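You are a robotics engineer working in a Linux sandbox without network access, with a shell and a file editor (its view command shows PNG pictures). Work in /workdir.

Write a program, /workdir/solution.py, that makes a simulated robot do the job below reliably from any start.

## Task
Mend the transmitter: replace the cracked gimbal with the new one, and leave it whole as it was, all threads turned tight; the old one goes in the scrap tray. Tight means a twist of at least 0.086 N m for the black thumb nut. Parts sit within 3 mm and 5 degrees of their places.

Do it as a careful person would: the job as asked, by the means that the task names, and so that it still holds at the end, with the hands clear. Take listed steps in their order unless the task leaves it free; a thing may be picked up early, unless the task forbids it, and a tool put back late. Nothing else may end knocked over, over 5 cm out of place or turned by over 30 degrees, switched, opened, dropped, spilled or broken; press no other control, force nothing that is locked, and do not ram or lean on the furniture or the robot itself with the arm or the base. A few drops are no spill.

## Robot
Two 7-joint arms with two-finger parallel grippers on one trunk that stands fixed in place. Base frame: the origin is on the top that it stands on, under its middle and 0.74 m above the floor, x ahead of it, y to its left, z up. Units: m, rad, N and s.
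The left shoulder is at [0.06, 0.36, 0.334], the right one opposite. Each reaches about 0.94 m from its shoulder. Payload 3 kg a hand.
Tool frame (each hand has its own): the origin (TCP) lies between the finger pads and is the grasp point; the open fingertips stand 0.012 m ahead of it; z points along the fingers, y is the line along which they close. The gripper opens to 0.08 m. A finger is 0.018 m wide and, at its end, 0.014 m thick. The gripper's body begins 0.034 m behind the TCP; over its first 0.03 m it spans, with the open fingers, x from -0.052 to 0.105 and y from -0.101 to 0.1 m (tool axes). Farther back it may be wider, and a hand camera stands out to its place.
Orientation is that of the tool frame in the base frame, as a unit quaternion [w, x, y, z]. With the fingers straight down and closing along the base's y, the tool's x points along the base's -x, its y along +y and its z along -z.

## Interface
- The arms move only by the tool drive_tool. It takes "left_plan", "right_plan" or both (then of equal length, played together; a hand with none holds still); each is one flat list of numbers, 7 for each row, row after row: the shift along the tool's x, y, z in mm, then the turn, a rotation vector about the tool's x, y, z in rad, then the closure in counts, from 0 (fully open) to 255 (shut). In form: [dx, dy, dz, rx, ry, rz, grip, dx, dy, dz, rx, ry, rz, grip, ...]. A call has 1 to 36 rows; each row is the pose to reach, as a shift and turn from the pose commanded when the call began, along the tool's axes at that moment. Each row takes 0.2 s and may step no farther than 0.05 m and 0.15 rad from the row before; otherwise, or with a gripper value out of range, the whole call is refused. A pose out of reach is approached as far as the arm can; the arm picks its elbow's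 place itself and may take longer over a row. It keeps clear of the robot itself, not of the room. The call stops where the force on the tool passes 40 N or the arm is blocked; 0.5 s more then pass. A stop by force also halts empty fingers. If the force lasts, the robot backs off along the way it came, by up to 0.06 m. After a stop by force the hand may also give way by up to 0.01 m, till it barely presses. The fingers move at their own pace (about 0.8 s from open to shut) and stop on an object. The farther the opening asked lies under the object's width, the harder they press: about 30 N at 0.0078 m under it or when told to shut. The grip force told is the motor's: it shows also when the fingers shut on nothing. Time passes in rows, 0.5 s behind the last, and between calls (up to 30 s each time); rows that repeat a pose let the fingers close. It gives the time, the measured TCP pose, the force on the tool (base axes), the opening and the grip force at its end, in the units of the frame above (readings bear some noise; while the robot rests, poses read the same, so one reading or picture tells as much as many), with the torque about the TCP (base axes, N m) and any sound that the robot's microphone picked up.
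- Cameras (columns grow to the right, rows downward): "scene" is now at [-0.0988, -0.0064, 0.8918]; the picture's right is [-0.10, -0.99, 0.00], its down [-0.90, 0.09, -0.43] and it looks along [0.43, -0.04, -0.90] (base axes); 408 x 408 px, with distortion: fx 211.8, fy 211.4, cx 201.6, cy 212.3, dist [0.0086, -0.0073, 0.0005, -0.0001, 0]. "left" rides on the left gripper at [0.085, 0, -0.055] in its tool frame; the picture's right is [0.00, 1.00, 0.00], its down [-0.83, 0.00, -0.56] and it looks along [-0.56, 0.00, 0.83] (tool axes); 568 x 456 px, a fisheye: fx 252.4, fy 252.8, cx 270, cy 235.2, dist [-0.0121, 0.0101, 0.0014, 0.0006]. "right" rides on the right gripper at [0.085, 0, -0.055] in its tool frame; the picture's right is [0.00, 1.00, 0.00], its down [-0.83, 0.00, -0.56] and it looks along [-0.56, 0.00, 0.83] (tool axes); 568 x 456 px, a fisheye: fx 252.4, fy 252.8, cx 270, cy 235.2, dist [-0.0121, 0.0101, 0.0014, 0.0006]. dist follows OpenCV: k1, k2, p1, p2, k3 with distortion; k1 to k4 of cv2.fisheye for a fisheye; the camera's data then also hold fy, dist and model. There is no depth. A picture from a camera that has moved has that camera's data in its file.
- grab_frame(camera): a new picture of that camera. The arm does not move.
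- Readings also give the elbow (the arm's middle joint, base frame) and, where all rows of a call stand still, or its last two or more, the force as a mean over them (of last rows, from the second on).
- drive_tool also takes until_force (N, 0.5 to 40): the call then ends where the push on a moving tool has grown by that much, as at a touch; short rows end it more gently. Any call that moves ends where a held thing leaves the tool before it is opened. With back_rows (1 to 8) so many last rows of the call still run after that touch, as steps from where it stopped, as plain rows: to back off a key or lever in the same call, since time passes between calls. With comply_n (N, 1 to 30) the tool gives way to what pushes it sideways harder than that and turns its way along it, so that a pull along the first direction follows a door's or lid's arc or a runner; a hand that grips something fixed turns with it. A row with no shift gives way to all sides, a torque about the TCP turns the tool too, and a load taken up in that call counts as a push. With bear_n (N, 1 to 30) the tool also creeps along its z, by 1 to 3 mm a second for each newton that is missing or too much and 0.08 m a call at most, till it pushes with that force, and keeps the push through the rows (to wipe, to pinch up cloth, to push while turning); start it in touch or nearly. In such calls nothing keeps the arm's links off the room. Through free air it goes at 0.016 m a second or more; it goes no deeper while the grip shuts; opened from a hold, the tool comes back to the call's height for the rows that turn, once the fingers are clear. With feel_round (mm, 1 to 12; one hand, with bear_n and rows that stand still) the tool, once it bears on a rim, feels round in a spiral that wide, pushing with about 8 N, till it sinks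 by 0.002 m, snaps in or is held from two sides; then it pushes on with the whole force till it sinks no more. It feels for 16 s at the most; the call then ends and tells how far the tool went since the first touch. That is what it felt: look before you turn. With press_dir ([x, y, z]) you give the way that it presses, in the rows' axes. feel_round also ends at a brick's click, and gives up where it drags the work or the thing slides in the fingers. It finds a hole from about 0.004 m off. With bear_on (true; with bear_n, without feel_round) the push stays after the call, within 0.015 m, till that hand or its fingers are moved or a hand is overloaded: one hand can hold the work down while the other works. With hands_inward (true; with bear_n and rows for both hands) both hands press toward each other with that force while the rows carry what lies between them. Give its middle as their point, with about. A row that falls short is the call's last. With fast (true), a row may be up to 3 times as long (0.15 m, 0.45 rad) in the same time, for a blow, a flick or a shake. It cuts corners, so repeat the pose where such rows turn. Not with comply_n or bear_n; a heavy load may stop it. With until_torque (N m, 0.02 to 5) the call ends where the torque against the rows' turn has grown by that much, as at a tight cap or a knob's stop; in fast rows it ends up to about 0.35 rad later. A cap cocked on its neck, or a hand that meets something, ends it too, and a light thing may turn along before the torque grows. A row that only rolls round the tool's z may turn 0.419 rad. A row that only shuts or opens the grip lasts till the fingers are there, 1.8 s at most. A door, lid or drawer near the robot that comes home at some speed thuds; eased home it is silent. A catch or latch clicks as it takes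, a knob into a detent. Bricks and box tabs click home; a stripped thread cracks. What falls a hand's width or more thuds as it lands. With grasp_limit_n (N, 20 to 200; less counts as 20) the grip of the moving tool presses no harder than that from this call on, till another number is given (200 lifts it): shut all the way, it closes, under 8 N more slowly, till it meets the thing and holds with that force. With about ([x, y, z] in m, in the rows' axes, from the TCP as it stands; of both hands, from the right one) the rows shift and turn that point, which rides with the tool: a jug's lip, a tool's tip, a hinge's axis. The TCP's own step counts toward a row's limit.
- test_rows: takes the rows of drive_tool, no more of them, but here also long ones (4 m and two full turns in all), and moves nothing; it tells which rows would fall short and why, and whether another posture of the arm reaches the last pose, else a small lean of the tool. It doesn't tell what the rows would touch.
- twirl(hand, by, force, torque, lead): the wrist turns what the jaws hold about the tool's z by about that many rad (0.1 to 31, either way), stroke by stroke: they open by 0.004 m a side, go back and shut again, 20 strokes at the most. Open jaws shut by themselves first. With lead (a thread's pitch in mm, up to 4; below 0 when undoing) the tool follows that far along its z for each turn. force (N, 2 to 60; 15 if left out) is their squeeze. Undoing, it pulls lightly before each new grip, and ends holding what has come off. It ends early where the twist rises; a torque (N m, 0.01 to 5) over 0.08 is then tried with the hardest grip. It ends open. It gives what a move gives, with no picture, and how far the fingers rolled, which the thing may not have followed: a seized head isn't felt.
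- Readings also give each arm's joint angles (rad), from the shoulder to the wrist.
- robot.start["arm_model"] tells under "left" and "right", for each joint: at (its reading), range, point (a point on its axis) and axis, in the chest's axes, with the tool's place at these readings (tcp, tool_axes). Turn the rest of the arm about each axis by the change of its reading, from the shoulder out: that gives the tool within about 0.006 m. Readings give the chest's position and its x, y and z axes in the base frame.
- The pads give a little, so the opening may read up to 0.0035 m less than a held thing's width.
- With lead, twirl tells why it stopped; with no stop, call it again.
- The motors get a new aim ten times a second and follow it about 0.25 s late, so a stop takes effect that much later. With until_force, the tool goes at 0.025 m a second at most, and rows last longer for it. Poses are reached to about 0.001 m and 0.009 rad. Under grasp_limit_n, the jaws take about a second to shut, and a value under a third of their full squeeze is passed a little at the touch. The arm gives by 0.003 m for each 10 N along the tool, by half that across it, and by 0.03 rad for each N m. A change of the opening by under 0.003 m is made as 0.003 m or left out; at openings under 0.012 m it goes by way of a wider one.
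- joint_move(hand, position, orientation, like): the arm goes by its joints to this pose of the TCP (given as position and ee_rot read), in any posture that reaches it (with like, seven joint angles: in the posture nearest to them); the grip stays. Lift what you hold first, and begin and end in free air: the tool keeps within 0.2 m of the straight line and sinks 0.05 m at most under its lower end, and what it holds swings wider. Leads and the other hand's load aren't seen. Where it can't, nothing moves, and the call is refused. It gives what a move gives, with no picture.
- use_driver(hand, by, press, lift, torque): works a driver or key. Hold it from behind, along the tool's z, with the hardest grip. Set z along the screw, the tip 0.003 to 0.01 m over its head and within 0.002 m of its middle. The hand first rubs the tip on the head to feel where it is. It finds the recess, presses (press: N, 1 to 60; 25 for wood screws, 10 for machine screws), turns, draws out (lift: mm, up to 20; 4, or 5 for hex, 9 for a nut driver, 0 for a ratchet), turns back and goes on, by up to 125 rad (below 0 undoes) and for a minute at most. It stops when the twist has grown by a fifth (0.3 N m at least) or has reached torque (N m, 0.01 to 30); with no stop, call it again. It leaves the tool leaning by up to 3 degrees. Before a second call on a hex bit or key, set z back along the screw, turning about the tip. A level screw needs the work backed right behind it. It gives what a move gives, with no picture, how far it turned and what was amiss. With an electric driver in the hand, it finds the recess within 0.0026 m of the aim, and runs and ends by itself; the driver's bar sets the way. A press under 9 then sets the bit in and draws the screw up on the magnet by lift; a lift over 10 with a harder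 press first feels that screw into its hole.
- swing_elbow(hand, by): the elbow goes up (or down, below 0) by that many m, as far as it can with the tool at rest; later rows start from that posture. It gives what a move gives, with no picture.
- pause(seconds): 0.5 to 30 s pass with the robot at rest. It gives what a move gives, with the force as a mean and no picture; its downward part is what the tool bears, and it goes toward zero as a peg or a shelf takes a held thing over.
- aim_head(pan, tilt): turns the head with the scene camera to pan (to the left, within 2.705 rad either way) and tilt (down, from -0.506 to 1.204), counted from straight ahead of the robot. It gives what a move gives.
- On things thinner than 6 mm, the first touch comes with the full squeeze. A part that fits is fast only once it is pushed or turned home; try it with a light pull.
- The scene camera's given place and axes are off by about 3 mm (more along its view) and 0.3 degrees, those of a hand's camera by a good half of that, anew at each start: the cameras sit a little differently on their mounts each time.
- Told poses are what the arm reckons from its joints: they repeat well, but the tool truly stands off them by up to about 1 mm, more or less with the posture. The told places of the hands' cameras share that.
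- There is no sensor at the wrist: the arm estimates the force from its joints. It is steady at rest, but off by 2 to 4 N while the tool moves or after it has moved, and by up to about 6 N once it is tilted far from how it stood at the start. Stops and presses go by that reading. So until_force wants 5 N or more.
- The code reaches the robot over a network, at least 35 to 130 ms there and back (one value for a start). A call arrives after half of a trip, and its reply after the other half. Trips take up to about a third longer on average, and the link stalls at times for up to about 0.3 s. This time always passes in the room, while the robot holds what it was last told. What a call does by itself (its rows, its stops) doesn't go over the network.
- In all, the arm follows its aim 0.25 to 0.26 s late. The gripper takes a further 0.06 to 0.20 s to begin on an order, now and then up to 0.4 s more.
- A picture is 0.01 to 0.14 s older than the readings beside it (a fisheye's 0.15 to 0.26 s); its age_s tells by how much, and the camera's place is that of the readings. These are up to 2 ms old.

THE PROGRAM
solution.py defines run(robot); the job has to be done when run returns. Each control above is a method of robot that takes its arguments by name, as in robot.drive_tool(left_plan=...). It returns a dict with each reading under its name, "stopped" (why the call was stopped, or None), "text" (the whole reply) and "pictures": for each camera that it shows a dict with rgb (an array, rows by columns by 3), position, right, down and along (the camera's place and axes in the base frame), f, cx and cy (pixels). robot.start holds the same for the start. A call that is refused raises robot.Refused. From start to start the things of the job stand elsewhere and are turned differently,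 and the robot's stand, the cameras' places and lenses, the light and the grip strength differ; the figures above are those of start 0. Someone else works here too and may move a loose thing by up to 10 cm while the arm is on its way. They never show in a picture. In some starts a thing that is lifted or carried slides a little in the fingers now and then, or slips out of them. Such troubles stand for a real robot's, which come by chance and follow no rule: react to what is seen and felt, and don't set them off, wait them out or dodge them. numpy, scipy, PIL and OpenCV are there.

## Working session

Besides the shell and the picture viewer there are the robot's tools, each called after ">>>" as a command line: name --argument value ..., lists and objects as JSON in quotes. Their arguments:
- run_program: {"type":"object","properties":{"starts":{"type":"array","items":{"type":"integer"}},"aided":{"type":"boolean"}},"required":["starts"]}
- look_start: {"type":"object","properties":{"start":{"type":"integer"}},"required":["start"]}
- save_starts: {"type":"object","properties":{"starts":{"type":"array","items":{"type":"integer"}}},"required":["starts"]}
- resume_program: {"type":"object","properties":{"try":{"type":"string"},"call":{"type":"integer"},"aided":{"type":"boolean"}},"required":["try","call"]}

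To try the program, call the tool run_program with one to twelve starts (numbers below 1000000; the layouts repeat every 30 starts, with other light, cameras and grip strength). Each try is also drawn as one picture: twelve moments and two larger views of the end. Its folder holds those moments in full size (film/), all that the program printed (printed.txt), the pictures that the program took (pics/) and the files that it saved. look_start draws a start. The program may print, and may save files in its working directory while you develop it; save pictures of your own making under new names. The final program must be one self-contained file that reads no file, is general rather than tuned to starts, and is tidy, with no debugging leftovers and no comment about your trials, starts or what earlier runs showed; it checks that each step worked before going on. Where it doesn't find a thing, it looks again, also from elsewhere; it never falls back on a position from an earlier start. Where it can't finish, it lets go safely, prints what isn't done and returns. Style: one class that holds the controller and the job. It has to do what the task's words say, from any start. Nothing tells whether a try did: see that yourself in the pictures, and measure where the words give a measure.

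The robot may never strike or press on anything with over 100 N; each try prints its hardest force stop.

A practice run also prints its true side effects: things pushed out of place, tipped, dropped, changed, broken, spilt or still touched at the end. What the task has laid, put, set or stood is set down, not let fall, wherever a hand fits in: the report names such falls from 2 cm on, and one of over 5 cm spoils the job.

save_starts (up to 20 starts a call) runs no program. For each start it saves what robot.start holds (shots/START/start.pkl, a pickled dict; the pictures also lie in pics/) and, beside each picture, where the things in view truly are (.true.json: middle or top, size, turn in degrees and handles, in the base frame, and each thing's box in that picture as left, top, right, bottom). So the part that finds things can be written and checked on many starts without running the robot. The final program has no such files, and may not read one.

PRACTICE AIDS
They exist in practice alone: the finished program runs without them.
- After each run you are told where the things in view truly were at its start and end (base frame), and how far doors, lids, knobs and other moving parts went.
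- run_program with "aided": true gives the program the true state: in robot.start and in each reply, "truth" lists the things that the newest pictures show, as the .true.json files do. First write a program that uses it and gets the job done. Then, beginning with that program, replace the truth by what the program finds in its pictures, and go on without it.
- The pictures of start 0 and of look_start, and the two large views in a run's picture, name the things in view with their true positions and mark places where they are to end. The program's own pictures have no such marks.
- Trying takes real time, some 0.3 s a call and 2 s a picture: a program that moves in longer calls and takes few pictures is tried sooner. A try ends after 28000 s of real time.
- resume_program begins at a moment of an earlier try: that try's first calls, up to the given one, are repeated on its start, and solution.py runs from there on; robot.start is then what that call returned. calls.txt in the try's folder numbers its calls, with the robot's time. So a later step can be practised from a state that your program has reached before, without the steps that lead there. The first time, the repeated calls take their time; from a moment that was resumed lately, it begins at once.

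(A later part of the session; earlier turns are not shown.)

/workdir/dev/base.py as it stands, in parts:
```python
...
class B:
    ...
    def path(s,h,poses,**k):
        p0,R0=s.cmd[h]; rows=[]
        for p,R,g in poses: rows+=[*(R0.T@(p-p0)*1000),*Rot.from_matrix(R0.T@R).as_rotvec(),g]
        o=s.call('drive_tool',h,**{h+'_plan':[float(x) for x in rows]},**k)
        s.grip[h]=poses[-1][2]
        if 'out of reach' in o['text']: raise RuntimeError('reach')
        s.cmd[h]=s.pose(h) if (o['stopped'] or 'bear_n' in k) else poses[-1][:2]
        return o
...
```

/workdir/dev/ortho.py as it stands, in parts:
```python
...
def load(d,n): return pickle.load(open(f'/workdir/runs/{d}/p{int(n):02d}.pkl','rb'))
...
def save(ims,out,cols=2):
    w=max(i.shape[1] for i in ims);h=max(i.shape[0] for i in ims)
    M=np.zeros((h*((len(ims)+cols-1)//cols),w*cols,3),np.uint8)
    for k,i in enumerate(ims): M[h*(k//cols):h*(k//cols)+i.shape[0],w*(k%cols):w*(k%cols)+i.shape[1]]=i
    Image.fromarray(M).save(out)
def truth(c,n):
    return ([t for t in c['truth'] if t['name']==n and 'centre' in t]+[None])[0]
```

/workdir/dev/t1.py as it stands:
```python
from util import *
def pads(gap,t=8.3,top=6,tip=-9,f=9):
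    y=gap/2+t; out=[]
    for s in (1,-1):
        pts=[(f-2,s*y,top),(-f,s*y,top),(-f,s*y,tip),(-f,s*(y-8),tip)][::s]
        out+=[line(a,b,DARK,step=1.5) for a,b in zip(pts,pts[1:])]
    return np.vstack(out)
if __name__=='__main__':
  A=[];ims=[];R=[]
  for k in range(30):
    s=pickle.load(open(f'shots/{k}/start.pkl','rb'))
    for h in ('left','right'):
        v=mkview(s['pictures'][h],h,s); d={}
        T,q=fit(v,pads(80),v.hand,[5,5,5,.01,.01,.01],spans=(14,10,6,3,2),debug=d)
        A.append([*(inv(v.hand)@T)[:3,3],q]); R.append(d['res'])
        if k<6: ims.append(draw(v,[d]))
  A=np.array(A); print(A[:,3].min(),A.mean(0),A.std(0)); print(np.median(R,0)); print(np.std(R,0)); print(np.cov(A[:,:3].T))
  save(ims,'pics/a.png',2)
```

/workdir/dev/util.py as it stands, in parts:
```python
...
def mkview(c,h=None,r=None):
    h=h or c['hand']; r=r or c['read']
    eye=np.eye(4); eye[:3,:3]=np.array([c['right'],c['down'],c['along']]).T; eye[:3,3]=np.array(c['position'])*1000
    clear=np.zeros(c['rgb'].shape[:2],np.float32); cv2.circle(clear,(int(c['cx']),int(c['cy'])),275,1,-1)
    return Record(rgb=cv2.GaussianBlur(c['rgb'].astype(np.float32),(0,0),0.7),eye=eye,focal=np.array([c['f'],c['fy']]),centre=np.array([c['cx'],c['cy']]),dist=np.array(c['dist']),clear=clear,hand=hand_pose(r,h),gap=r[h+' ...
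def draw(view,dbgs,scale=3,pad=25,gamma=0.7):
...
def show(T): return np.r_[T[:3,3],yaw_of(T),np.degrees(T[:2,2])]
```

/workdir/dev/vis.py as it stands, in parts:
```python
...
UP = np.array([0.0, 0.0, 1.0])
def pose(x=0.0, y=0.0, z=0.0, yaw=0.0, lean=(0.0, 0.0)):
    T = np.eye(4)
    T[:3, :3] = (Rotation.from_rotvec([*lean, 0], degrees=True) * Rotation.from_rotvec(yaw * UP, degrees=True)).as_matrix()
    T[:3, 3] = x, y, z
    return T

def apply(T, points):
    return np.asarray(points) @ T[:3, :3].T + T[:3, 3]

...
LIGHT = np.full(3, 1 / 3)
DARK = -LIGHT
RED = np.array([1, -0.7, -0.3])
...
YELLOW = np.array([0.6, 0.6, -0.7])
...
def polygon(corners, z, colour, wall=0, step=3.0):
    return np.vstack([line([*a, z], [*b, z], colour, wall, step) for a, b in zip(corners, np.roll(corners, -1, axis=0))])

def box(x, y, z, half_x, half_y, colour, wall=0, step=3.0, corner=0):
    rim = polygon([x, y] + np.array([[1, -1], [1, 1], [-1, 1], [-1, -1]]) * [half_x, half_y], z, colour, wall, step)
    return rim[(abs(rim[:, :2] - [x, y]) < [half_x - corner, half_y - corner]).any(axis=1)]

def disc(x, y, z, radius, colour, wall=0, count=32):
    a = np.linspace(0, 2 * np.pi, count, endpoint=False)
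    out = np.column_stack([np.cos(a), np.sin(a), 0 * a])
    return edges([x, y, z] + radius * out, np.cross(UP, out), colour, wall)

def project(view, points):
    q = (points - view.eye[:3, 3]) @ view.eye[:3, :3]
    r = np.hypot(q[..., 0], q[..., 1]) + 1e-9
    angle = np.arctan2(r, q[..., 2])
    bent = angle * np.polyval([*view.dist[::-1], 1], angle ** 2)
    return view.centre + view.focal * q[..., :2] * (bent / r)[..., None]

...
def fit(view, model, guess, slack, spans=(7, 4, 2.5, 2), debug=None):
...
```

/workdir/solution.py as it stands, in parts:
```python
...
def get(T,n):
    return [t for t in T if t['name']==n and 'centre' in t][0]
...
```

View /workdir/pics/a.png

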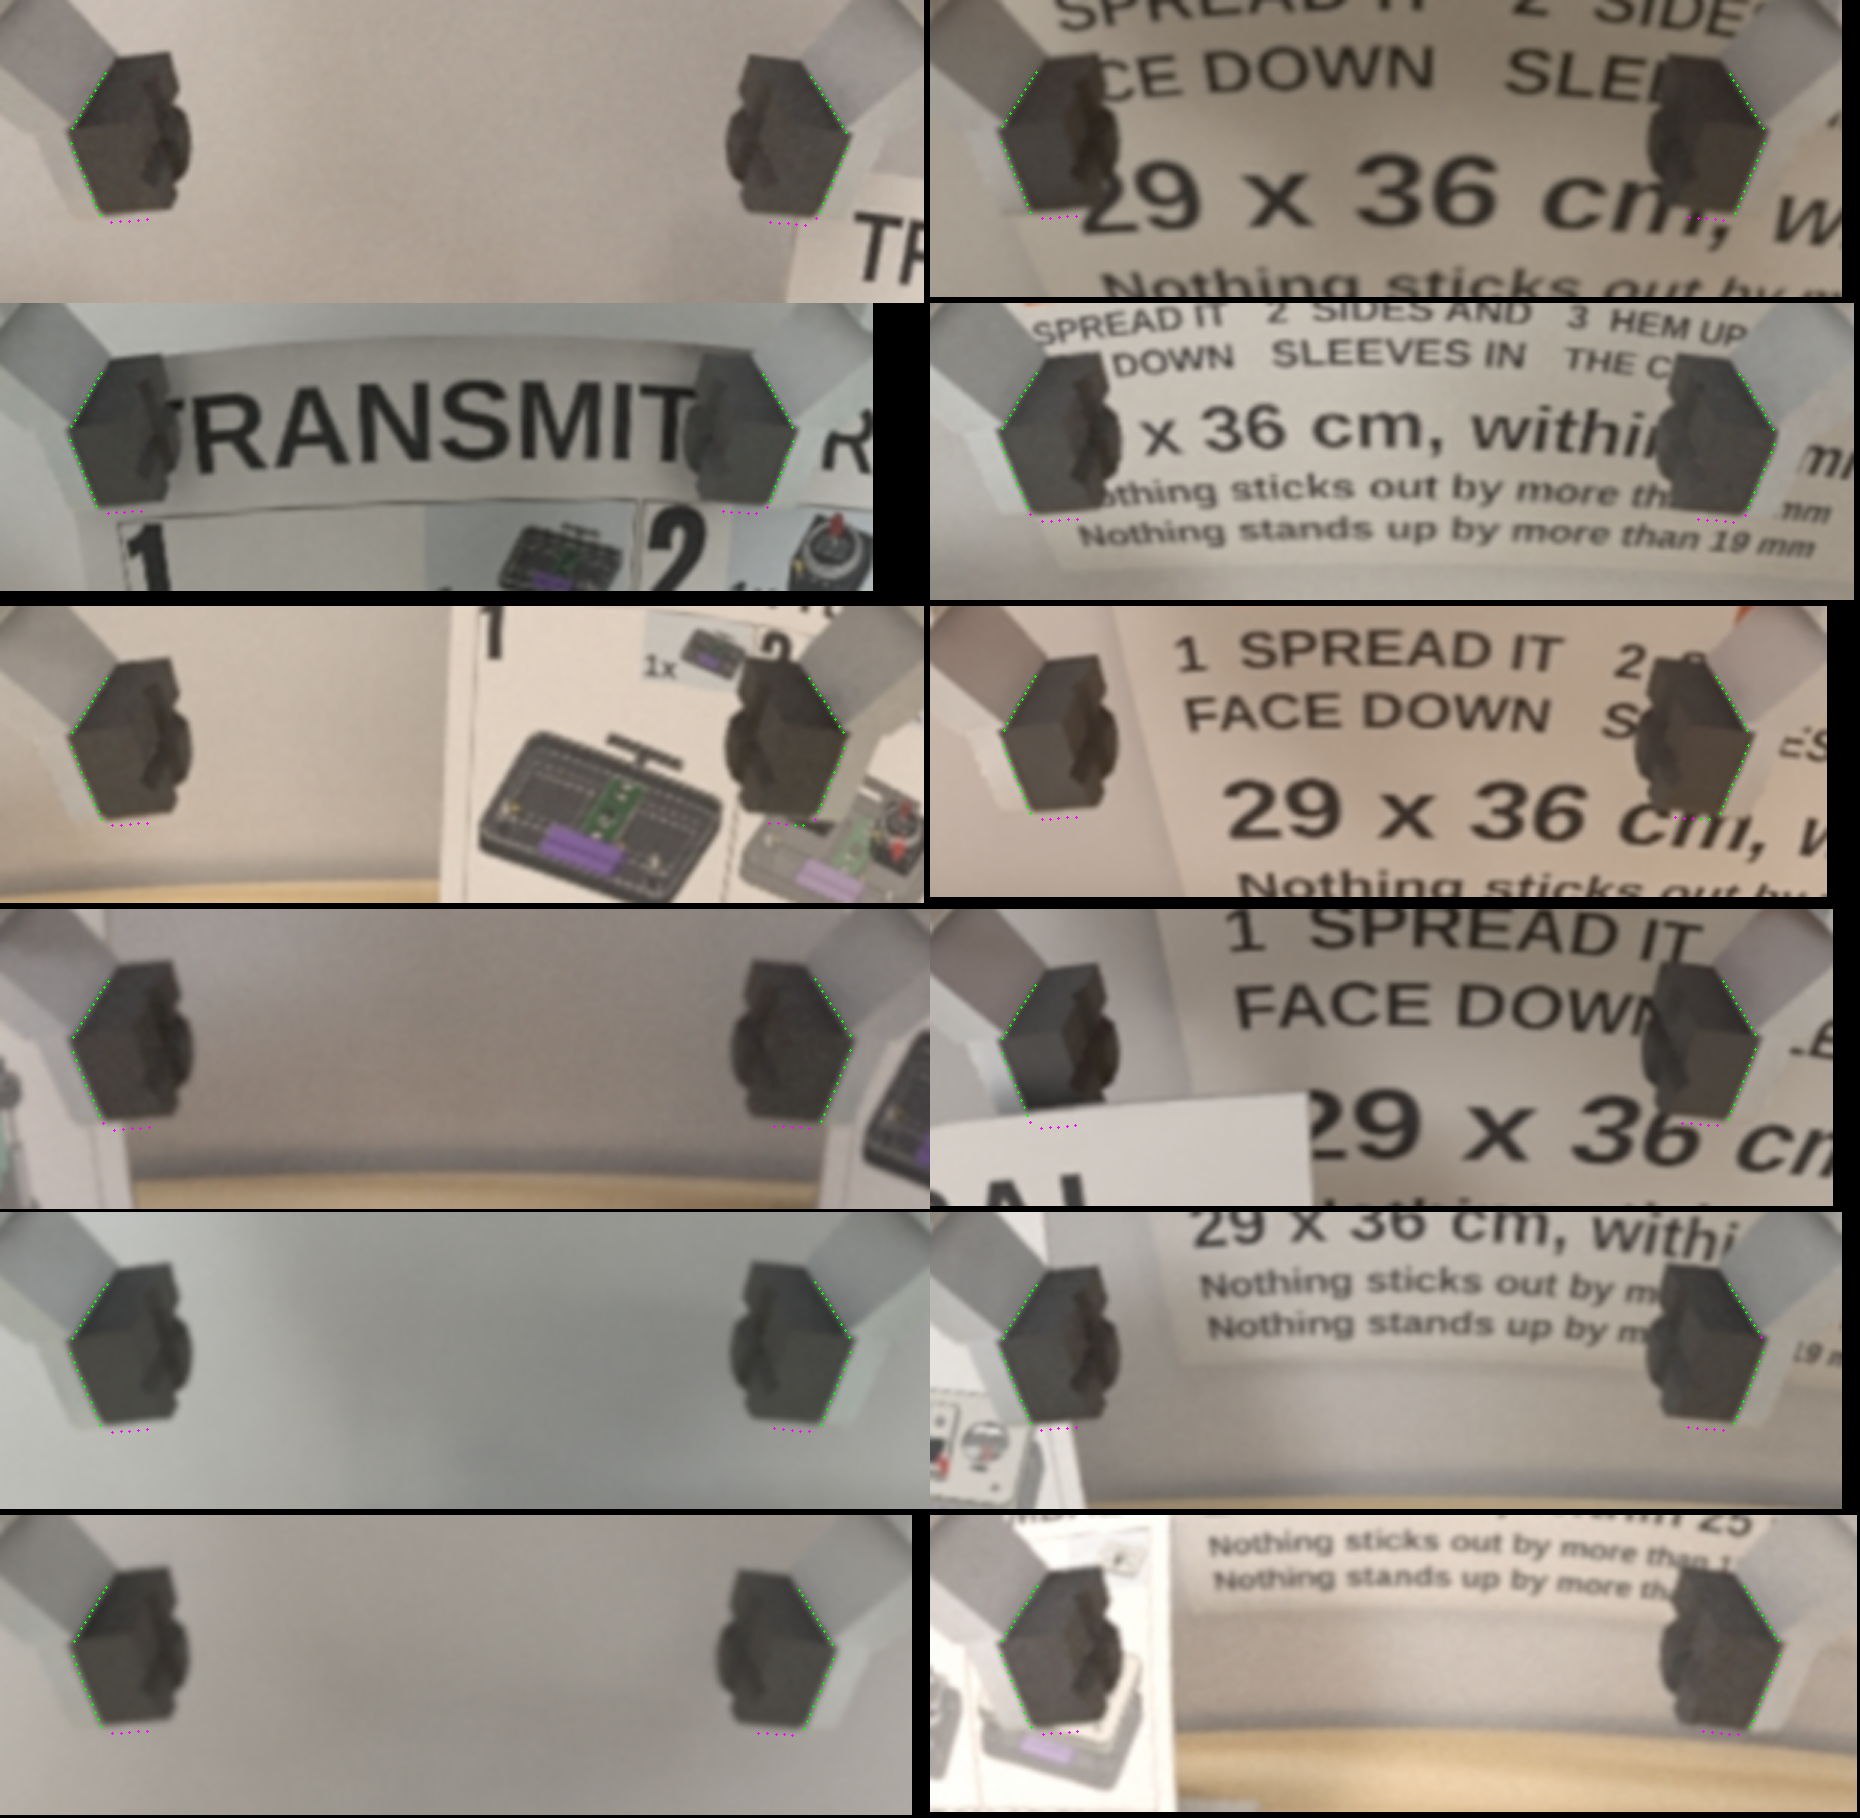

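```bash
cd /workdir && cat > dev/t2.py <<'E'
from util import *
from t1 import pads
def shell(hz=18,sz=31.3,sx=-20,bx=-23,r=23,hx=8):
    return [box(0,0,18,63,86,LIGHT,18,step=6,corner=18),np.vstack([disc(hx,y,hz,r,DARK) for y in (46,-46)]),np.vstack([box(bx,y,18.3,2,9,DARK,step=2) for y in (46,-46)]),box(sx,0,sz,16,11,DARK)]
if __name__=='__main__':
  ims=[];E=[]
  for s in (3,5,6,7,9,10,19,28):
    for n in (1,2,3,4):
        c=load(f'011_start{s}',n); v=mkview(c); t=truth(c,'white face shell'); G=pose(*np.array(t['centre'][:2])*1000,34,t['yaw']+90)
        F,qf=fit(v,pads(80,8.2,5.2,-8.9,9),v.hand,[5,5,5,.01,.01,.01],spans=(14,10,6,3,2)); f=(inv(v.hand)@F)[:3,3]
        v.eye[:3,3]-=v.hand[:3,:3]@f
        d={}; T,q=fit(v,np.vstack(shell()),G,[5,5,5,3,3,3],spans=(10,6,3,2,2),debug=d)
        e=T[:3,3]-G[:3,3]
        print(s,n,'f',f,'%.2f %.2f'%(qf,q),'world',e,'hand',v.hand[:3,:3].T@e,'rot',show(T)[3:])
        E.append([*v.hand[:3,:3].T@e,*e,*f])
        if s in(3,) : ims.append(draw(v,[d],2))
  E=np.array(E).reshape(8,4,-1); print(E.mean(0),E.std(0),sep='\n')
  save(ims,'pics/a.png',2)
E
python dev/t2.py
```

```text
3 1 f [0.43 1.4  0.67] 1.00 1.00 world [ 2.18  0.55 -0.2 ] hand [ 2.18  0.55 -0.2 ] rot [ 0.16 -0.62 -0.13]
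3 2 f [-0.16  1.25  0.7 ] 1.00 0.98 world [ 0.89  0.41 -0.35] hand [ 0.89  0.41 -0.35] rot [ 0.21 -0.22 -0.32]
3 3 f [-1.17  0.69  0.86] 1.00 0.88 world [ 0.05  2.11 -0.29] hand [ 2.11 -0.05 -0.29] rot [-0.01  0.16 -0.28]
3 4 f [-1.39  2.58  0.9 ] 1.00 0.83 world [-1.77 -0.03 -0.58] hand [ 1.67 -0.59 -0.57] rot [-0.21  0.02 -0.03]
5 1 f [-2.47  1.55  3.76] 1.00 0.97 world [1.18 1.89 0.77] hand [1.18 1.88 0.79] rot [ 0.05 -0.65 -0.76]
5 2 f [-2.47  1.52  3.71] 1.00 0.98 world [ 0.68  1.11 -0.3 ] hand [ 0.68  1.11 -0.29] rot [ 0.06 -0.05 -0.07]
5 3 f [-1.55  0.36  3.49] 1.00 0.86 world [-0.11  0.94 -1.38] hand [ 0.94  0.11 -1.38] rot [-0.44  0.18  0.21]
5 4 f [-2.92 -0.68  3.3 ] 1.00 0.87 world [-1.97 -0.18 -0.64] hand [ 1.91 -0.52 -0.63] rot [-0.23 -0.07  0.2 ]
6 1 f [-0.37  0.8   1.95] 1.00 1.00 world [1.21 0.55 0.12] hand [1.21 0.55 0.11] rot [-0.19  0.19 -0.15]
6 2 f [-0.39  1.06  1.83] 1.00 0.98 world [ 1.84 -0.02 -0.09] hand [ 1.84 -0.02 -0.1 ] rot [-0.18 -0.01 -0.07]
6 3 f [-2.19 -0.77  1.62] 0.94 0.87 world [ 0.88  0.96 -0.52] hand [ 0.96 -0.89 -0.52] rot [-0.58  0.08  0.16]
6 4 f [-3.37  1.34  2.12] 0.96 0.88 world [-1.   -0.32 -0.  ] hand [ 1.05 -0.05 -0.  ] rot [-0.25 -0.24  0.12]
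7 1 f [-3.46 -0.98 -1.68] 0.94 0.98 world [ 1.07 -0.23  0.27] hand [ 1.07 -0.23  0.27] rot [ 0.31 -0.35 -0.25]
7 2 f [-3.49 -0.92 -1.8 ] 0.96 0.98 world [1.91 0.79 0.11] hand [1.91 0.79 0.1 ] rot [ 0.31  0.   -0.1 ]
7 3 f [-3.56  1.4  -1.85] 0.96 0.87 world [-0.99  1.02 -0.79] hand [ 1.02  0.99 -0.8 ] rot [0.37 0.06 0.33]
7 4 f [-0.42  0.76 -1.63] 0.96 0.88 world [ 0.17  1.06 -0.22] hand [-0.53 -0.94 -0.22] rot [ 0.5  -0.05 -0.28]
9 1 f [-0.59 -0.24  0.93] 0.92 1.00 world [1.5  0.14 0.19] hand [1.5  0.14 0.19] rot [-0.34 -0.27 -0.33]
9 2 f [-0.98 -0.68  0.79] 0.92 0.98 world [ 2.33  0.28 -0.43] hand [ 2.33  0.28 -0.43] rot [-0.22 -0.04 -0.14]
9 3 f [ 1.18 -1.09  1.07] 0.94 0.86 world [ 0.51 -0.   -0.25] hand [-0.01 -0.51 -0.25] rot [-0.56 -0.05  0.19]
9 4 f [-0.46 -2.74  0.4 ] 1.00 0.87 world [-0.01 -1.3  -0.31] hand [ 0.45  1.22 -0.31] rot [-0.46 -0.79 -0.08]
10 1 f [-1.16 -1.97 -0.54] 1.00 0.99 world [ 0.66 -0.23  0.63] hand [ 0.66 -0.23  0.63] rot [0.15 0.   0.  ]
10 2 f [-1.16 -1.91 -0.56] 1.00 0.98 world [ 0.42  2.55 -2.14] hand [ 0.41  2.55 -2.13] rot [ 0.03 -0.03 -0.25]
10 3 f [-2.97 -0.42 -0.42] 0.96 0.88 world [ 0.44  1.38 -0.3 ] hand [ 1.38 -0.45 -0.31] rot [-0.48  0.05 -0.04]
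10 4 f [-0.84  1.63 -0.16] 1.00 0.86 world [-1.13  0.52 -1.56] hand [ 0.88 -0.88 -1.56] rot [-0.1  -0.19 -0.24]
19 1 f [ 0.29  0.78 -1.64] 0.90 0.98 world [ 1.67 -0.99 -0.46] hand [ 1.67 -0.99 -0.46] rot [ 0.21  0.65 -0.07]
19 2 f [-0.05  0.7  -1.76] 0.90 0.98 world [ 2.   -0.29 -0.8 ] hand [ 2.   -0.29 -0.79] rot [0.12 0.01 0.09]
19 3 f [-1.69  0.43 -1.83] 0.90 0.88 world [ 0.17  1.62 -0.5 ] hand [ 1.62 -0.17 -0.5 ] rot [ 0.09 -0.05  0.06]
19 4 f [-1.85  2.83 -2.  ] 0.96 0.88 world [-1.63  0.03 -0.77] hand [ 1.52 -0.6  -0.77] rot [-0.12 -0.18 -0.2 ]
28 1 f [-2.47 -0.51  4.72] 0.95 0.93 world [ 0.83 -2.19 -0.48] hand [ 0.83 -2.19 -0.48] rot [ 0.05 -0.09  0.15]
28 2 f [-1.73 -0.54  5.03] 1.00 0.98 world [2.32 0.98 0.33] hand [2.32 0.98 0.34] rot [ 0.18 -0.45 -0.27]
28 3 f [-3.55 -2.15  5.3 ] 1.00 0.86 world [ 0.96  1.43 -0.44] hand [ 1.42 -0.97 -0.45] rot [-0.2   0.07 -0.27]
28 4 f [-5.25  0.15  4.84] 0.98 0.83 world [-1.41  0.26 -0.32] hand [ 1.24 -0.73 -0.32] rot [0.08 0.33 0.18]
[[ 1.29 -0.07  0.11  1.29 -0.06  0.11 -1.22  0.11  1.02]
 [ 1.55  0.73 -0.46  1.55  0.73 -0.46 -1.3   0.06  0.99]
 [ 1.18 -0.24 -0.56  0.24  1.18 -0.56 -1.94 -0.2   1.03]
 [ 1.02 -0.39 -0.55 -1.09  0.   -0.55 -2.06  0.74  0.97]]
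[[0.45 1.12 0.44 0.45 1.12 0.43 1.34 1.16 2.21]
 [0.72 0.82 0.71 0.71 0.82 0.71 1.13 1.16 2.3 ]
 [0.58 0.59 0.35 0.58 0.58 0.35 1.45 1.06 2.32]
 [0.73 0.66 0.45 0.74 0.64 0.45 1.57 1.71 2.2 ]]
```

View /workdir/pics/a.png

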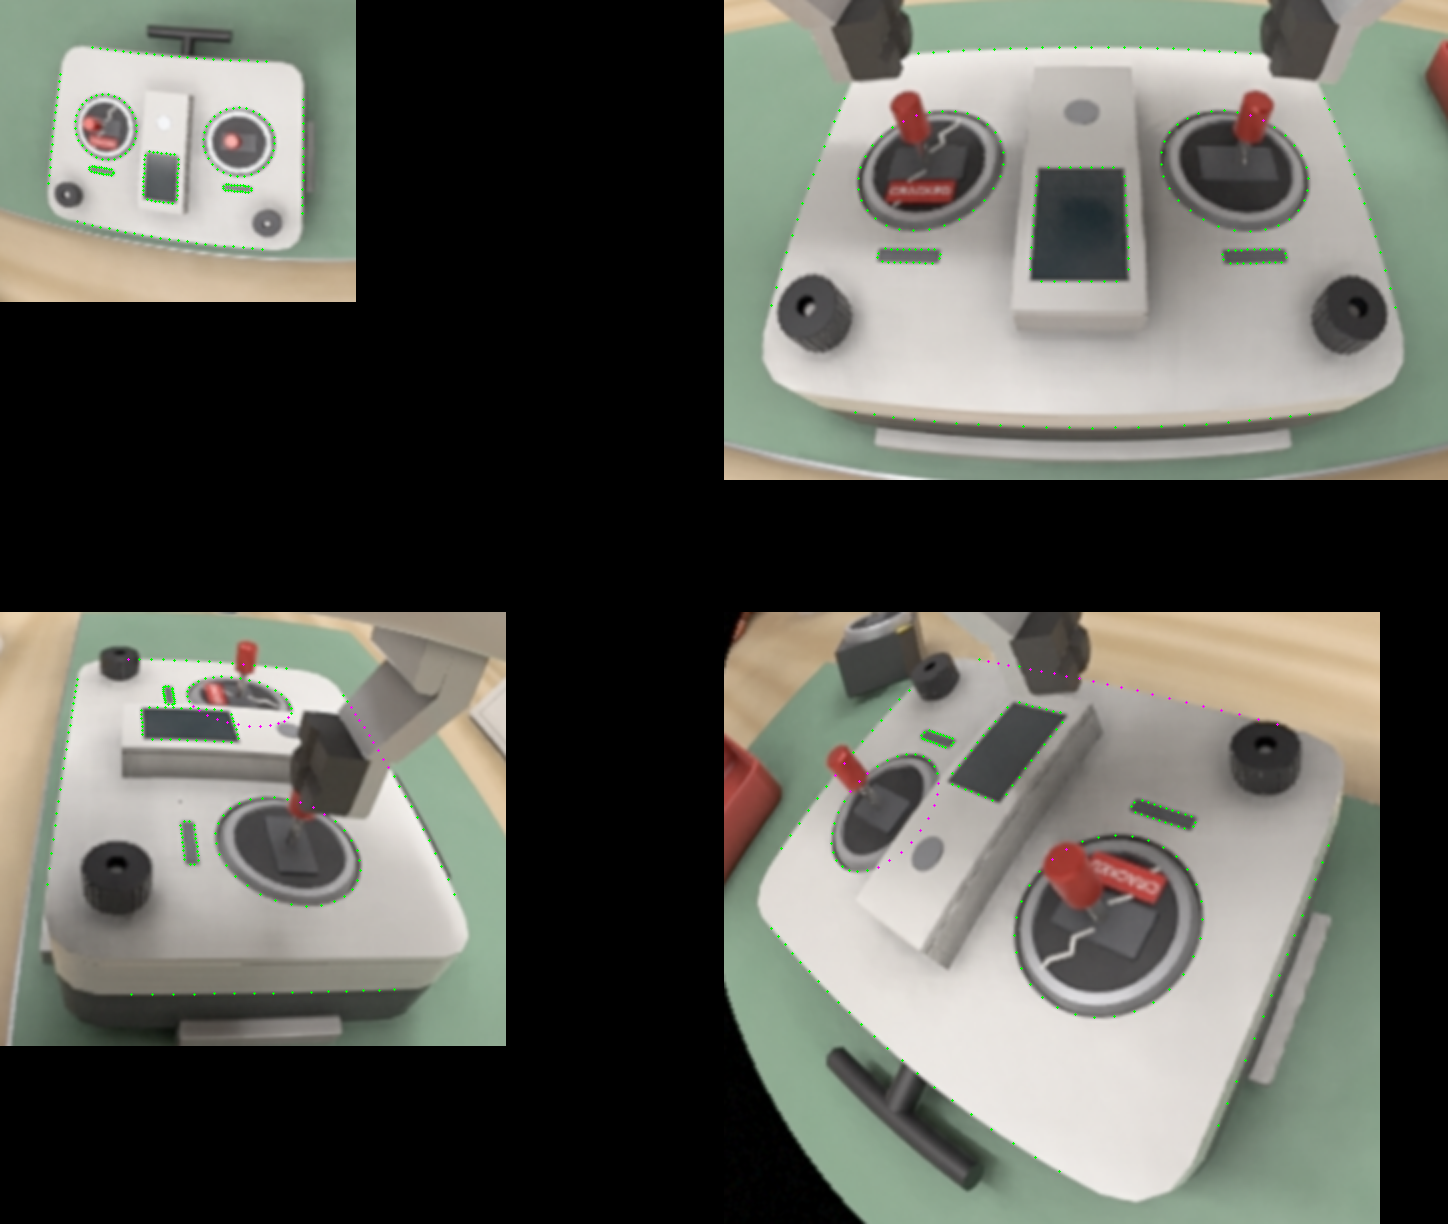

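```bash
cd /workdir && cat > dev/t3.py <<'E'
from util import *
from t1 import pads
from t2 import shell
for s in (3,5,6,7,9,10,19,28):
    for n in (1,2,3,4):
        c=load(f'011_start{s}',n); v=mkview(c); t=truth(c,'white face shell'); G=pose(*np.array(t['centre'][:2])*1000,34,t['yaw']+90)
        M=inv(v.hand)@v.eye
        F,qf=fit(v,pads(80,8.2,5.2,-8.9,9),v.hand,[5,5,5,.01,.01,.01],spans=(14,10,6,3,2)); m=(inv(F)@v.eye)[:3,3]
        T,q=fit(v,np.vstack(shell()),G,[5,5,5,3,3,3],spans=(10,6,3,2,2))
        E=G@inv(T)@v.eye; Mt=inv(v.hand)@E
        print(s,n,'told',M[:3,3],Rotation.from_matrix(M[:3,:3]).as_euler('zxy',degrees=True),'finger',m,'true',Mt[:3,3],Rotation.from_matrix(Mt[:3,:3]).as_euler('zxy',degrees=True),'true-told world',E[:3,3]-v.eye[:3,3],c['age_s'])
E
python dev/t3.py
```

```text
3 1 told [-83.9  -0.5  55.2] [ 90.06  -0.1  145.78] finger [-84.33  -1.9   54.53] true [-83.38  -1.5   54.97] [ 90.1    0.11 146.33] true-told world [ 0.52 -1.   -0.23] 0.18
3 2 told [-84.5   -0.71  55.2 ] [ 90.04  -0.13 145.75] finger [-84.34  -1.96  54.5 ] true [-84.73  -1.33  55.19] [ 90.03   0.25 145.97] true-told world [-0.23 -0.62 -0.01] 0.176
3 3 told [-85.48  -1.12  55.38] [ 90.    -0.05 145.77] finger [-84.31  -1.81  54.52] true [-85.85  -1.45  55.44] [ 89.9    0.08 146.05] true-told world [ 0.33 -0.37  0.06] 0.172
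3 4 told [-85.6    1.41  55.66] [ 90.06   0.25 145.89] finger [-84.21  -1.17  54.76] true [-85.58  -0.9   55.29] [ 89.91   0.1  145.9 ] true-told world [-0.82  2.16 -0.37] 0.191
5 1 told [-84.81   1.05  55.64] [ 90.03  -0.06 145.77] finger [-82.34  -0.5   51.88] true [-79.01   2.01  50.5 ] [ 89.67   0.57 146.51] true-told world [ 5.79  0.91 -5.16] 0.199
5 2 told [-84.7    1.02  55.7 ] [ 89.86   0.01 145.85] finger [-82.24  -0.5   52.  ] true [-82.81  -1.37  52.36] [ 89.87   0.1  145.89] true-told world [ 1.89 -2.4  -3.34] 0.218
5 3 told [-83.68   0.35  55.58] [ 90.15   0.15 145.94] finger [-82.13  -0.01  52.09] true [-83.84  -0.86  52.79] [ 89.68   0.06 145.73] true-told world [ 1.21 -0.16 -2.79] 0.195
5 4 told [-85.25  -0.74  55.16] [ 90.13   0.13 145.77] finger [-82.33  -0.06  51.86] true [-83.94   0.66  52.8 ] [ 89.82   0.19 145.77] true-told world [-0.73 -1.78 -2.37] 0.204
6 1 told [-83.38  -0.11  55.43] [ 90.04   0.02 145.89] finger [-83.01  -0.91  53.48] true [-85.57  -0.24  53.6 ] [ 89.78   0.04 145.66] true-told world [-2.19 -0.13 -1.84] 0.181
6 2 told [-83.49   0.1   55.27] [ 89.94   0.04 145.86] finger [-83.1   -0.96  53.43] true [-84.9   -1.07  53.55] [ 89.75  -0.01 145.87] true-told world [-1.41 -1.17 -1.72] 0.173
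6 3 told [-85.11  -1.54  55.21] [ 90.21   0.03 145.96] finger [-82.93  -0.77  53.58] true [-84.68  -1.23  53.66] [ 89.68  -0.23 145.8 ] true-told world [-0.32  0.44 -1.55] 0.17
6 4 told [-86.46   0.55  55.46] [ 90.14   0.03 145.8 ] finger [-83.08  -0.79  53.34] true [-84.17  -0.63  53.39] [ 89.82   0.05 145.61] true-told world [-2.55  0.31 -2.07] 0.201
7 1 told [-86.1   -1.14  55.7 ] [ 90.     0.02 145.83] finger [-82.65  -0.16  57.37] true [-80.94   1.74  56.7 ] [ 90.1    0.43 146.24] true-told world [5.16 2.9  0.99] 0.234
7 2 told [-86.09  -1.13  55.67] [ 89.99   0.   145.91] finger [-82.61  -0.21  57.47] true [-84.55  -0.3   57.36] [ 90.19   0.26 145.9 ] true-told world [1.54 0.83 1.69] 0.225
7 3 told [-86.2    1.28  55.6 ] [ 89.99   0.05 145.89] finger [-82.63  -0.12  57.44] true [-84.08  -0.03  57.33] [ 90.26   0.3  145.56] true-told world [1.31 2.12 1.73] 0.217
7 4 told [-83.2    0.5   55.69] [ 89.97  -0.04 145.79] finger [-82.77  -0.26  57.32] true [-83.26   0.73  57.03] [ 90.52   0.05 145.64] true-told world [ 0.14 -0.19  1.34] 0.232
9 1 told [-85.5    1.09  55.5 ] [ 90.11  -0.02 145.7 ] finger [-84.91   1.32  54.58] true [-85.     3.24  54.34] [ 89.65   0.06 145.93] true-told world [ 0.5   2.15 -1.17] 0.205
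9 2 told [-86.     0.59  55.3 ] [ 90.14  -0.06 145.66] finger [-85.02   1.27  54.51] true [-87.26   0.98  55.  ] [ 89.87  -0.06 145.71] true-told world [-1.26  0.39 -0.3 ] 0.22
9 3 told [-83.74   0.64  55.64] [ 90.11   0.17 145.74] finger [-84.92   1.73  54.57] true [-85.74   0.63  54.43] [ 89.69  -0.2  145.57] true-told world [ 0.01 -1.99 -1.22] 0.214
9 4 told [-85.15  -1.4   55.43] [ 90.01   0.01 146.05] finger [-84.69   1.34  55.03] true [-86.16   0.    54.71] [ 89.53  -0.09 145.28] true-told world [ 1.43 -0.97 -0.72] 0.212
10 1 told [-84.69  -1.7   55.37] [ 89.98   0.09 145.9 ] finger [-83.53   0.27  55.91] true [-84.37   0.42  55.28] [ 90.11   0.17 145.91] true-told world [ 0.32  2.12 -0.09] 0.237
10 2 told [-84.7   -1.78  55.3 ] [ 89.95   0.04 145.9 ] finger [-83.54   0.13  55.86] true [-83.89  -1.8   58.03] [ 89.84   0.25 145.92] true-told world [ 0.81 -0.01  2.73] 0.25
10 3 told [-86.52  -0.39  55.52] [ 90.13  -0.09 145.9 ] finger [-83.55   0.03  55.94] true [-85.21  -0.67  56.33] [ 89.72  -0.32 145.94] true-told world [0.28 1.31 0.81] 0.245
10 4 told [-84.66   1.69  55.43] [ 90.01  -0.03 145.67] finger [-83.81   0.05  55.59] true [-85.12   0.45  56.62] [ 90.02  -0.23 145.41] true-told world [0.01 1.32 1.18] 0.242
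19 1 told [-83.8   -0.81  55.5 ] [ 90.06  -0.07 145.78] finger [-84.09  -1.59  57.14] true [-90.08  -0.48  58.19] [ 90.21   0.1  145.08] true-told world [-6.28  0.33  2.69] 0.195
19 2 told [-84.21  -0.8   55.23] [ 90.03  -0.02 145.7 ] finger [-84.16  -1.5   56.99] true [-86.16  -1.26  57.77] [ 90.19  -0.03 145.7 ] true-told world [-1.95 -0.46  2.54] 0.191
19 3 told [-85.82  -1.16  55.22] [ 89.94  -0.04 145.73] finger [-84.13  -1.59  57.05] true [-85.8   -1.29  57.45] [ 90.04  -0.03 145.67] true-told world [0.13 0.02 2.23] 0.198
19 4 told [-85.89   1.75  55.33] [ 90.15   0.14 145.91] finger [-84.04  -1.08  57.32] true [-85.89  -0.89  57.66] [ 90.12  -0.03 145.68] true-told world [-0.92  2.48  2.32] 0.195
28 1 told [-83.67   0.11  55.4 ] [ 90.01   0.08 146.03] finger [-81.19   0.62  50.69] true [-81.31   2.15  51.32] [ 90.09   0.04 146.16] true-told world [ 2.39  2.05 -4.06] 0.24
28 2 told [-83.1   -0.39  55.5 ] [ 89.98  -0.16 145.88] finger [-81.37   0.15  50.47] true [-82.71   0.    50.8 ] [ 89.97   0.16 146.33] true-told world [ 0.39  0.37 -4.7 ] 0.233
28 3 told [-85.    -1.43  55.68] [ 90.22   0.06 145.81] finger [-81.45   0.72  50.38] true [-82.5   1.3  51.5] [ 90.02   0.   146.08] true-told world [-2.75  2.5  -4.17] 0.237
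28 4 told [-86.74   0.54  55.07] [ 89.95  -0.03 145.69] finger [-81.5    0.39  50.23] true [-82.08   1.31  51.05] [ 89.99   0.06 146.07] true-told world [-4.12 -2.31 -4.03] 0.24
```

```bash
cd /workdir && cat > dev/t4.py <<'E'
from util import *
from t1 import pads
from t2 import shell
NOM=np.eye(4); NOM[:3,:3]=Rotation.from_euler('zxy',[90,0,145.8],degrees=True).as_matrix(); NOM[:3,3]=-85,0,55.4
def calib(v,par=(9.0,5.7,-8.7,9),d=None):
    v.eye=v.hand@NOM
    F,q=fit(v,pads(80,*par),v.hand,[5,5,5,.2,.2,.2],spans=(14,10,6,3,2),debug=d)
    return inv(F)@v.eye,q
if __name__=='__main__':
  print(NOM)
  V=[]
  for k in range(30):
    s=pickle.load(open(f'shots/{k}/start.pkl','rb'))
    V+=[mkview(s['pictures'][h],h,s) for h in ('left','right')]
  for par in ((9,5.7,-8.7,9),(9,5.5,-8.7,9),(9,5.5,-8.9,9),(9,5.8,-8.5,9)):
    A=[];R=[]
    for v in V:
        d={}; M,q=calib(v,par,d); A.append([*M[:3,3],*Rotation.from_matrix(M[:3,:3]).as_euler('zxy',degrees=True),q]); R.append(d['res'])
    print(par,np.mean(A,0),np.std(A,0),np.median(R,0)[20:30].mean())
    E=[]
    for s in (3,5,6,7,9,10,19,28):
        M,q=calib(mkview(load(f'011_start{s}',1)),par)
        for n in (2,3,4):
            c=load(f'011_start{s}',n); v=mkview(c); t=truth(c,'white face shell'); G=pose(*np.array(t['centre'][:2])*1000,34,t['yaw']+90)
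            v.eye=v.hand@M
            T,q=fit(v,np.vstack(shell()),G,[5,5,5,3,3,3],spans=(10,6,3,2,2))
            p=np.r_[v.hand[:2,3],52]; e=apply(T@inv(G),p)-p
            E.append(v.hand[:3,:3].T@e)
    print('   err',np.median(E,0),np.std(E,0))
E
python dev/t4.py; python - <<'E'
import sys; sys.path.insert(0,'/workdir/dev')
from util import *
for d in ('007_start2','008_start2','009_start2'):
  for f in sorted(glob.glob(f'/workdir/runs/{d}/p*.pkl')):
    c=pickle.load(open(f,'rb')); v=mkview(c); print(d,f[-6:-4],c['hand'][0],show(v.hand)[:4].round(),round(v.gap,1),end=' | ')
  print()
E
```

```text
[[ -0.     0.83   0.56 -85.  ]
 [  1.     0.     0.     0.  ]
 [ -0.     0.56  -0.83  55.4 ]
 [  0.     0.     0.     1.  ]]
(9, 5.7, -8.7, 9) [-84.29   0.21  55.69  89.99   0.   145.8    0.95] [1.51 0.97 1.73 0.03 0.01 0.   0.05] -0.6042562979122756
   err [ 0.23 -0.1   0.93] [0.61 0.78 0.5 ]
(9, 5.5, -8.7, 9) [-84.27   0.21  55.5   89.99   0.   145.8    0.98] [1.51 0.97 1.73 0.05 0.02 0.   0.03] -0.3302612814853454
   err [ 0.26 -0.1   0.74] [0.62 0.78 0.49]
(9, 5.5, -8.9, 9) [-84.29   0.21  55.49  89.99   0.   145.8    0.95] [1.51 0.97 1.73 0.03 0.01 0.   0.05] -0.6015598195840015
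   err [ 0.23 -0.1   0.73] [0.61 0.78 0.49]
(9, 5.8, -8.5, 9) [-84.28   0.21  55.79  89.99   0.   145.8    0.97] [1.51 0.97 1.73 0.04 0.02 0.   0.04] -0.4472612605041816
   err [ 0.24 -0.1   1.03] [0.62 0.78 0.5 ]
007_start2 01 r [360. -55.  28.   0.] 15.2 | 007_start2 02 r [359. -55. 110.   0.] 26.0 | 007_start2 03 r [225. 145. 106. -30.] 26.0 | 007_start2 04 r [225. 145.  67. -30.] 26.4 | 007_start2 05 r [225. 145.  68. -30.] 26.4 | 007_start2 06 r [225. 144.  68. -30.] 26.4 | 007_start2 07 r [225. 145.  69. -30.] 26.4 | 007_start2 08 r [225. 145.  70. -30.] 26.4 | 007_start2 09 r [225. 144.  70. -30.] 26.4 | 007_start2 10 r [225. 144.  70. -30.] 26.4 | 007_start2 11 r [225. 144.  72. -30.] 26.4 | 007_start2 12 r [225. 144.  74. -30.] 15.4 | 007_start2 13 r [410. -55. 110.   0.] 40.4 | 007_start2 14 r [261.  78. 112.   0.] 40.4 | 007_start2 15 r [261.  78.  67.   0.] 29.6 | 007_start2 16 r [262.  78.  82.   0.] 29.6 | 007_start2 17 r [262.  78. 127.   0.] 29.6 | 007_start2 18 r [299. 280.  43.   0.] 29.6 | 007_start2 19 r [299. 280. 116.  -0.] 39.6 | 007_start2 20 r [277.  79. 110.  -0.] 39.6 | 007_start2 21 r [328.  79. 111.  -0.] 39.6 | 007_start2 22 r [277. 100. 110.  90.] 39.6 | 
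008_start2 01 r [277.  78. 101.  -0.] 24.4 | 008_start2 02 r [277.  79.  64.   0.] 11.2 | 008_start2 03 r [276.  78. 106.   0.] 11.2 | 008_start2 04 r [405. 200.  27.   0.] 11.2 | 008_start2 05 r [405. 199.  86.   0.] 61.2 | 008_start2 06 r [277. 124. 104.   0.] 61.2 | 008_start2 07 r [277. 124.  49.   0.] 49.2 | 008_start2 08 r [277. 125.  61.   0.] 49.2 | 008_start2 09 r [277. 124. 123.   0.] 49.2 | 008_start2 10 r [ 335. -161.  124.   -0.] 49.2 | 008_start2 11 r [ 335. -160.  116.    0.] 58.0 | 008_start2 12 r [320. 125.  95.  -0.] 80.0 | 008_start2 13 r [277. 150. 100.  90.] 80.0 | 008_start2 14 l [ 218. -170.  103. -153.] 80.0 | 008_start2 15 l [ 219. -170.   43. -153.] 71.0 | 008_start2 16 l [ 219. -170.   43. -153.] 49.2 | 008_start2 17 l [ 218. -169.  127. -153.] 49.2 | 008_start2 18 l [276. 126. 127.   0.] 49.2 | 008_start2 19 l [277. 124.  74.  -0.] 49.2 | 008_start2 20 l [277. 125.  57.  -0.] 49.2 | 008_start2 21 l [277. 125.  49.   0.] 49.2 | 
009_start2 01 l [277. 125. 122.  -0.] 58.0 | 009_start2 02 r [277.  80.  73.   0.] 11.2 | 009_start2 03 r [277.  80.  63.   0.] 11.2 | 009_start2 04 r [277.  79. 108.  -0.] 18.4 | 009_start2 05 r [262.  78.  84.   0.] 29.4 | 009_start2 06 r [262.  79.  68.  -0.] 29.2 | 009_start2 07 r [261.  78. 106.  -0.] 38.2 | 009_start2 08 r [359. -55.  54.   0.] 26.4 | 009_start2 09 r [360. -55.  25.   0.] 26.4 | 009_start2 10 r [360. -55. 110.   0.] 15.4 | 009_start2 11 r [225.  12.  80. -95.] 15.4 | 009_start2 12 r [225.  12.  71. -95.] 15.4 | 009_start2 13 r [226.  12.  70. -95.] 26.4 | 009_start2 14 r [226.  12.  70. -95.] 26.4 | 009_start2 15 r [226.  12.  69. -95.] 26.4 | 009_start2 16 r [225.  12.  69. -95.] 26.4 | 009_start2 17 r [226.  12.  68. -95.] 26.4 | 009_start2 18 r [225.  12.  68. -95.] 26.4 | 009_start2 19 r [226.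  13.  66.  64.] 25.6 | 009_start2 20 r [226.  13.  66.  62.] 25.6 | 009_start2 21 r [226.  13. 106.  62.] 0.0 | 009_start2 22 r [410. -56.  54.  -0.] 26.0 | 009_start2 23 r [410. -56.  25.  -0.] 26.0 | 009_start2 24 r [410. -55. 110.  -0.] 15.4 | 009_start2 25 r [226. 145.  80. -95.] 15.4 | 009_start2 26 r [227. 145.  78. -95.] 15.4 | 
```

```bash
cd /workdir && cat > dev/tune.py <<'E'
from util import *
from t4 import calib,NOM
import functools
PAR=(9.15,5.1,-8.8,9)
@functools.lru_cache(None)
def mount(s,h):
    st=pickle.load(open(f'/workdir/shots/{s}/start.pkl','rb'))
    return calib(mkview(st['pictures'][h],h,st),PAR)[0]
def cview(d,n):
    c=load(d,n); v=mkview(c); v.eye=v.hand@mount(int(d.split('start')[1]),v.h); v.c=c
    g=v.gap/2
    for s in (1,-1):
        pts=[(x,s*(g+y),z) for x in (-10,10) for y,z in ((-.5,-9.5),(15,-9.5),(-.5,6),(27,24),(27,40),(5,40))]
        cv2.fillConvexPoly(v.clear,cv2.convexHull(project(v,apply(v.hand,pts)).astype(np.int32)),0)
    e=project(v,apply(v.hand,[(-9,y,32) for y in np.linspace(-400,400,60)]))
    cv2.fillPoly(v.clear,[np.vstack([e,[[900,900],[-300,900]]]).astype(np.int32)],0)
    return v
def tpose(v,name,k=0,dx=0):
    t=[t for t in v.c['truth'] if name in t['name'] and 'centre' in t][k]
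    return pose(*np.array(t['centre'][:2])*1000,t['centre'][2]*1000-t['size'][2]*500,t['yaw']+90)@pose(dx)
def tune(groups,cases,fixed,slack=[3,3,3,3,3,3],scale=3,cols=3,spans=(7,4,2.5,2,2)):
    model=np.vstack(list(groups.values())); gid=np.concatenate([[i]*len(g) for i,g in enumerate(groups.values())]); K=len(groups)
    H=np.eye(4*K)*0.3; b=np.zeros(4*K); ims=[]; hit=np.zeros(K); cnt=np.zeros(K)
    for v,G in cases:
        d={}; T,q=fit(v,model,G,slack,spans=spans,debug=d); ims.append(draw(v,[d],scale))
        print('q %.2f'%q,'err',T[:3,3]-G[:3,3],show(T@inv(G))[3:])
        s=d['shifts']@T[:3,:3]; n=np.cross(model[:,3:6],UP); A=np.zeros((len(model),4*K))
        for j,col in enumerate([s[:,0],s[:,1],s[:,2],(s*n).sum(1)]): A[np.arange(len(model)),4*gid+j]=col
        W=d['weight']; J=d['J']; P=np.diag(W)-(J*W[:,None])@np.linalg.solve((J.T*W)@J+np.diag([.3,.3,.3,2000,2000,500]),(J.T*W))
        H+=A.T@P@A; b+=A.T@P@d['res']
        hit+=np.bincount(gid,d['trust']*(abs(d['res'])<1),K); cnt+=np.bincount(gid,d['seen'],K)
    for i,k in enumerate(groups):
        for j,a in enumerate('xyzr'):
            if a in fixed.get(k,''): H[4*i+j,4*i+j]+=1e7
    x=np.linalg.solve(H,b).reshape(K,4)
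    for i,k in enumerate(groups): print(k,'dx dy dz dr',x[i],'hit %.2f'%(hit[i]/cnt[i]))
    save(ims,'/workdir/pics/a.png',cols)
E
cat > dev/t5.py <<'E'
from tune import *
g=dict(face=disc(0,0,36.3,18,DARK),ring=disc(0,0,36,21,LIGHT,6),body=polygon([(25,-25),(25,25),(-15,25),(-25,15),(-25,-25)],30,DARK,30,5),
  mark=polygon([(-15,25),(-25,15),(-19,15),(-15,19)],30.2,YELLOW,step=1.5),cap=disc(0,0,63,4.5,RED,14,16))
C=[]
for n in (14,15,17,18,19): v=cview('008_start2',n); C.append((v,tpose(v,'new gimbal')))
for n in (6,11): v=cview('008_start2',n); C.append((v,tpose(v,'cracked gimbal')))
for d,n in (('011_start6',5),('011_start6',6),('011_start19',6),('011_start19',7),('011_start28',5),('011_start28',6),('011_start28',1),('011_start19',1)): v=cview(d,n); C.append((v,tpose(v,'new gimbal')))
tune(g,C,dict(ring='xyz'),cols=4,scale=2)
E
python dev/t5.py
```

```text
q 0.63 err [-1.43  0.64 -1.84] [ 0.01 -0.32 -0.16]
q 0.57 err [-2.21  0.01 -1.13] [-0.09 -0.04 -0.37]
q 0.49 err [-0.68 -0.47  0.98] [1.32 0.71 1.09]
q 0.50 err [0.   0.45 0.04] [ 0.6  -0.09  0.4 ]
q 0.54 err [0.19 0.14 0.36] [ 0.15 -0.15  0.61]
q 0.57 err [ 1.89 -1.27 -2.03] [ 0.52 -2.25 -0.  ]
q 0.61 err [-0.91 -1.15 -0.33] [ 0.36  0.25 -0.49]
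q 0.64 err [0.21 1.51 0.06] [-0.2  -0.21  0.15]
q 0.66 err [ 0.57  0.71 -0.  ] [ 0.47  0.89 -0.54]
q 0.67 err [ 0.7  -0.42 -0.46] [-0.48  0.36 -0.39]
q 0.56 err [-0.82 -0.24 -0.22] [ 0.07 -0.37  0.31]
q 0.63 err [-0.66  0.42 -0.32] [0.22 0.38 1.52]
q 0.63 err [ 2.37 -0.41 -1.41] [-0.64 -1.14  1.31]
q 0.85 err [-0.06 -1.28 -1.21] [-0.18  0.61 -1.39]
q 0.87 err [ 0.99 -1.6  -0.63] [ 0.11 -1.2  -0.69]
face dx dy dz dr [ 0.03 -0.    0.03 -0.07] hit 0.90
ring dx dy dz dr [-0.    0.    0.    0.06] hit 0.41
body dx dy dz dr [ 0.04 -0.01 -0.07 -0.01] hit 0.60
mark dx dy dz dr [ 0.14 -0.08 -0.24 -0.02] hit 0.89
cap dx dy dz dr [ 0.05 -0.04  0.35 -0.26] hit 0.25
```

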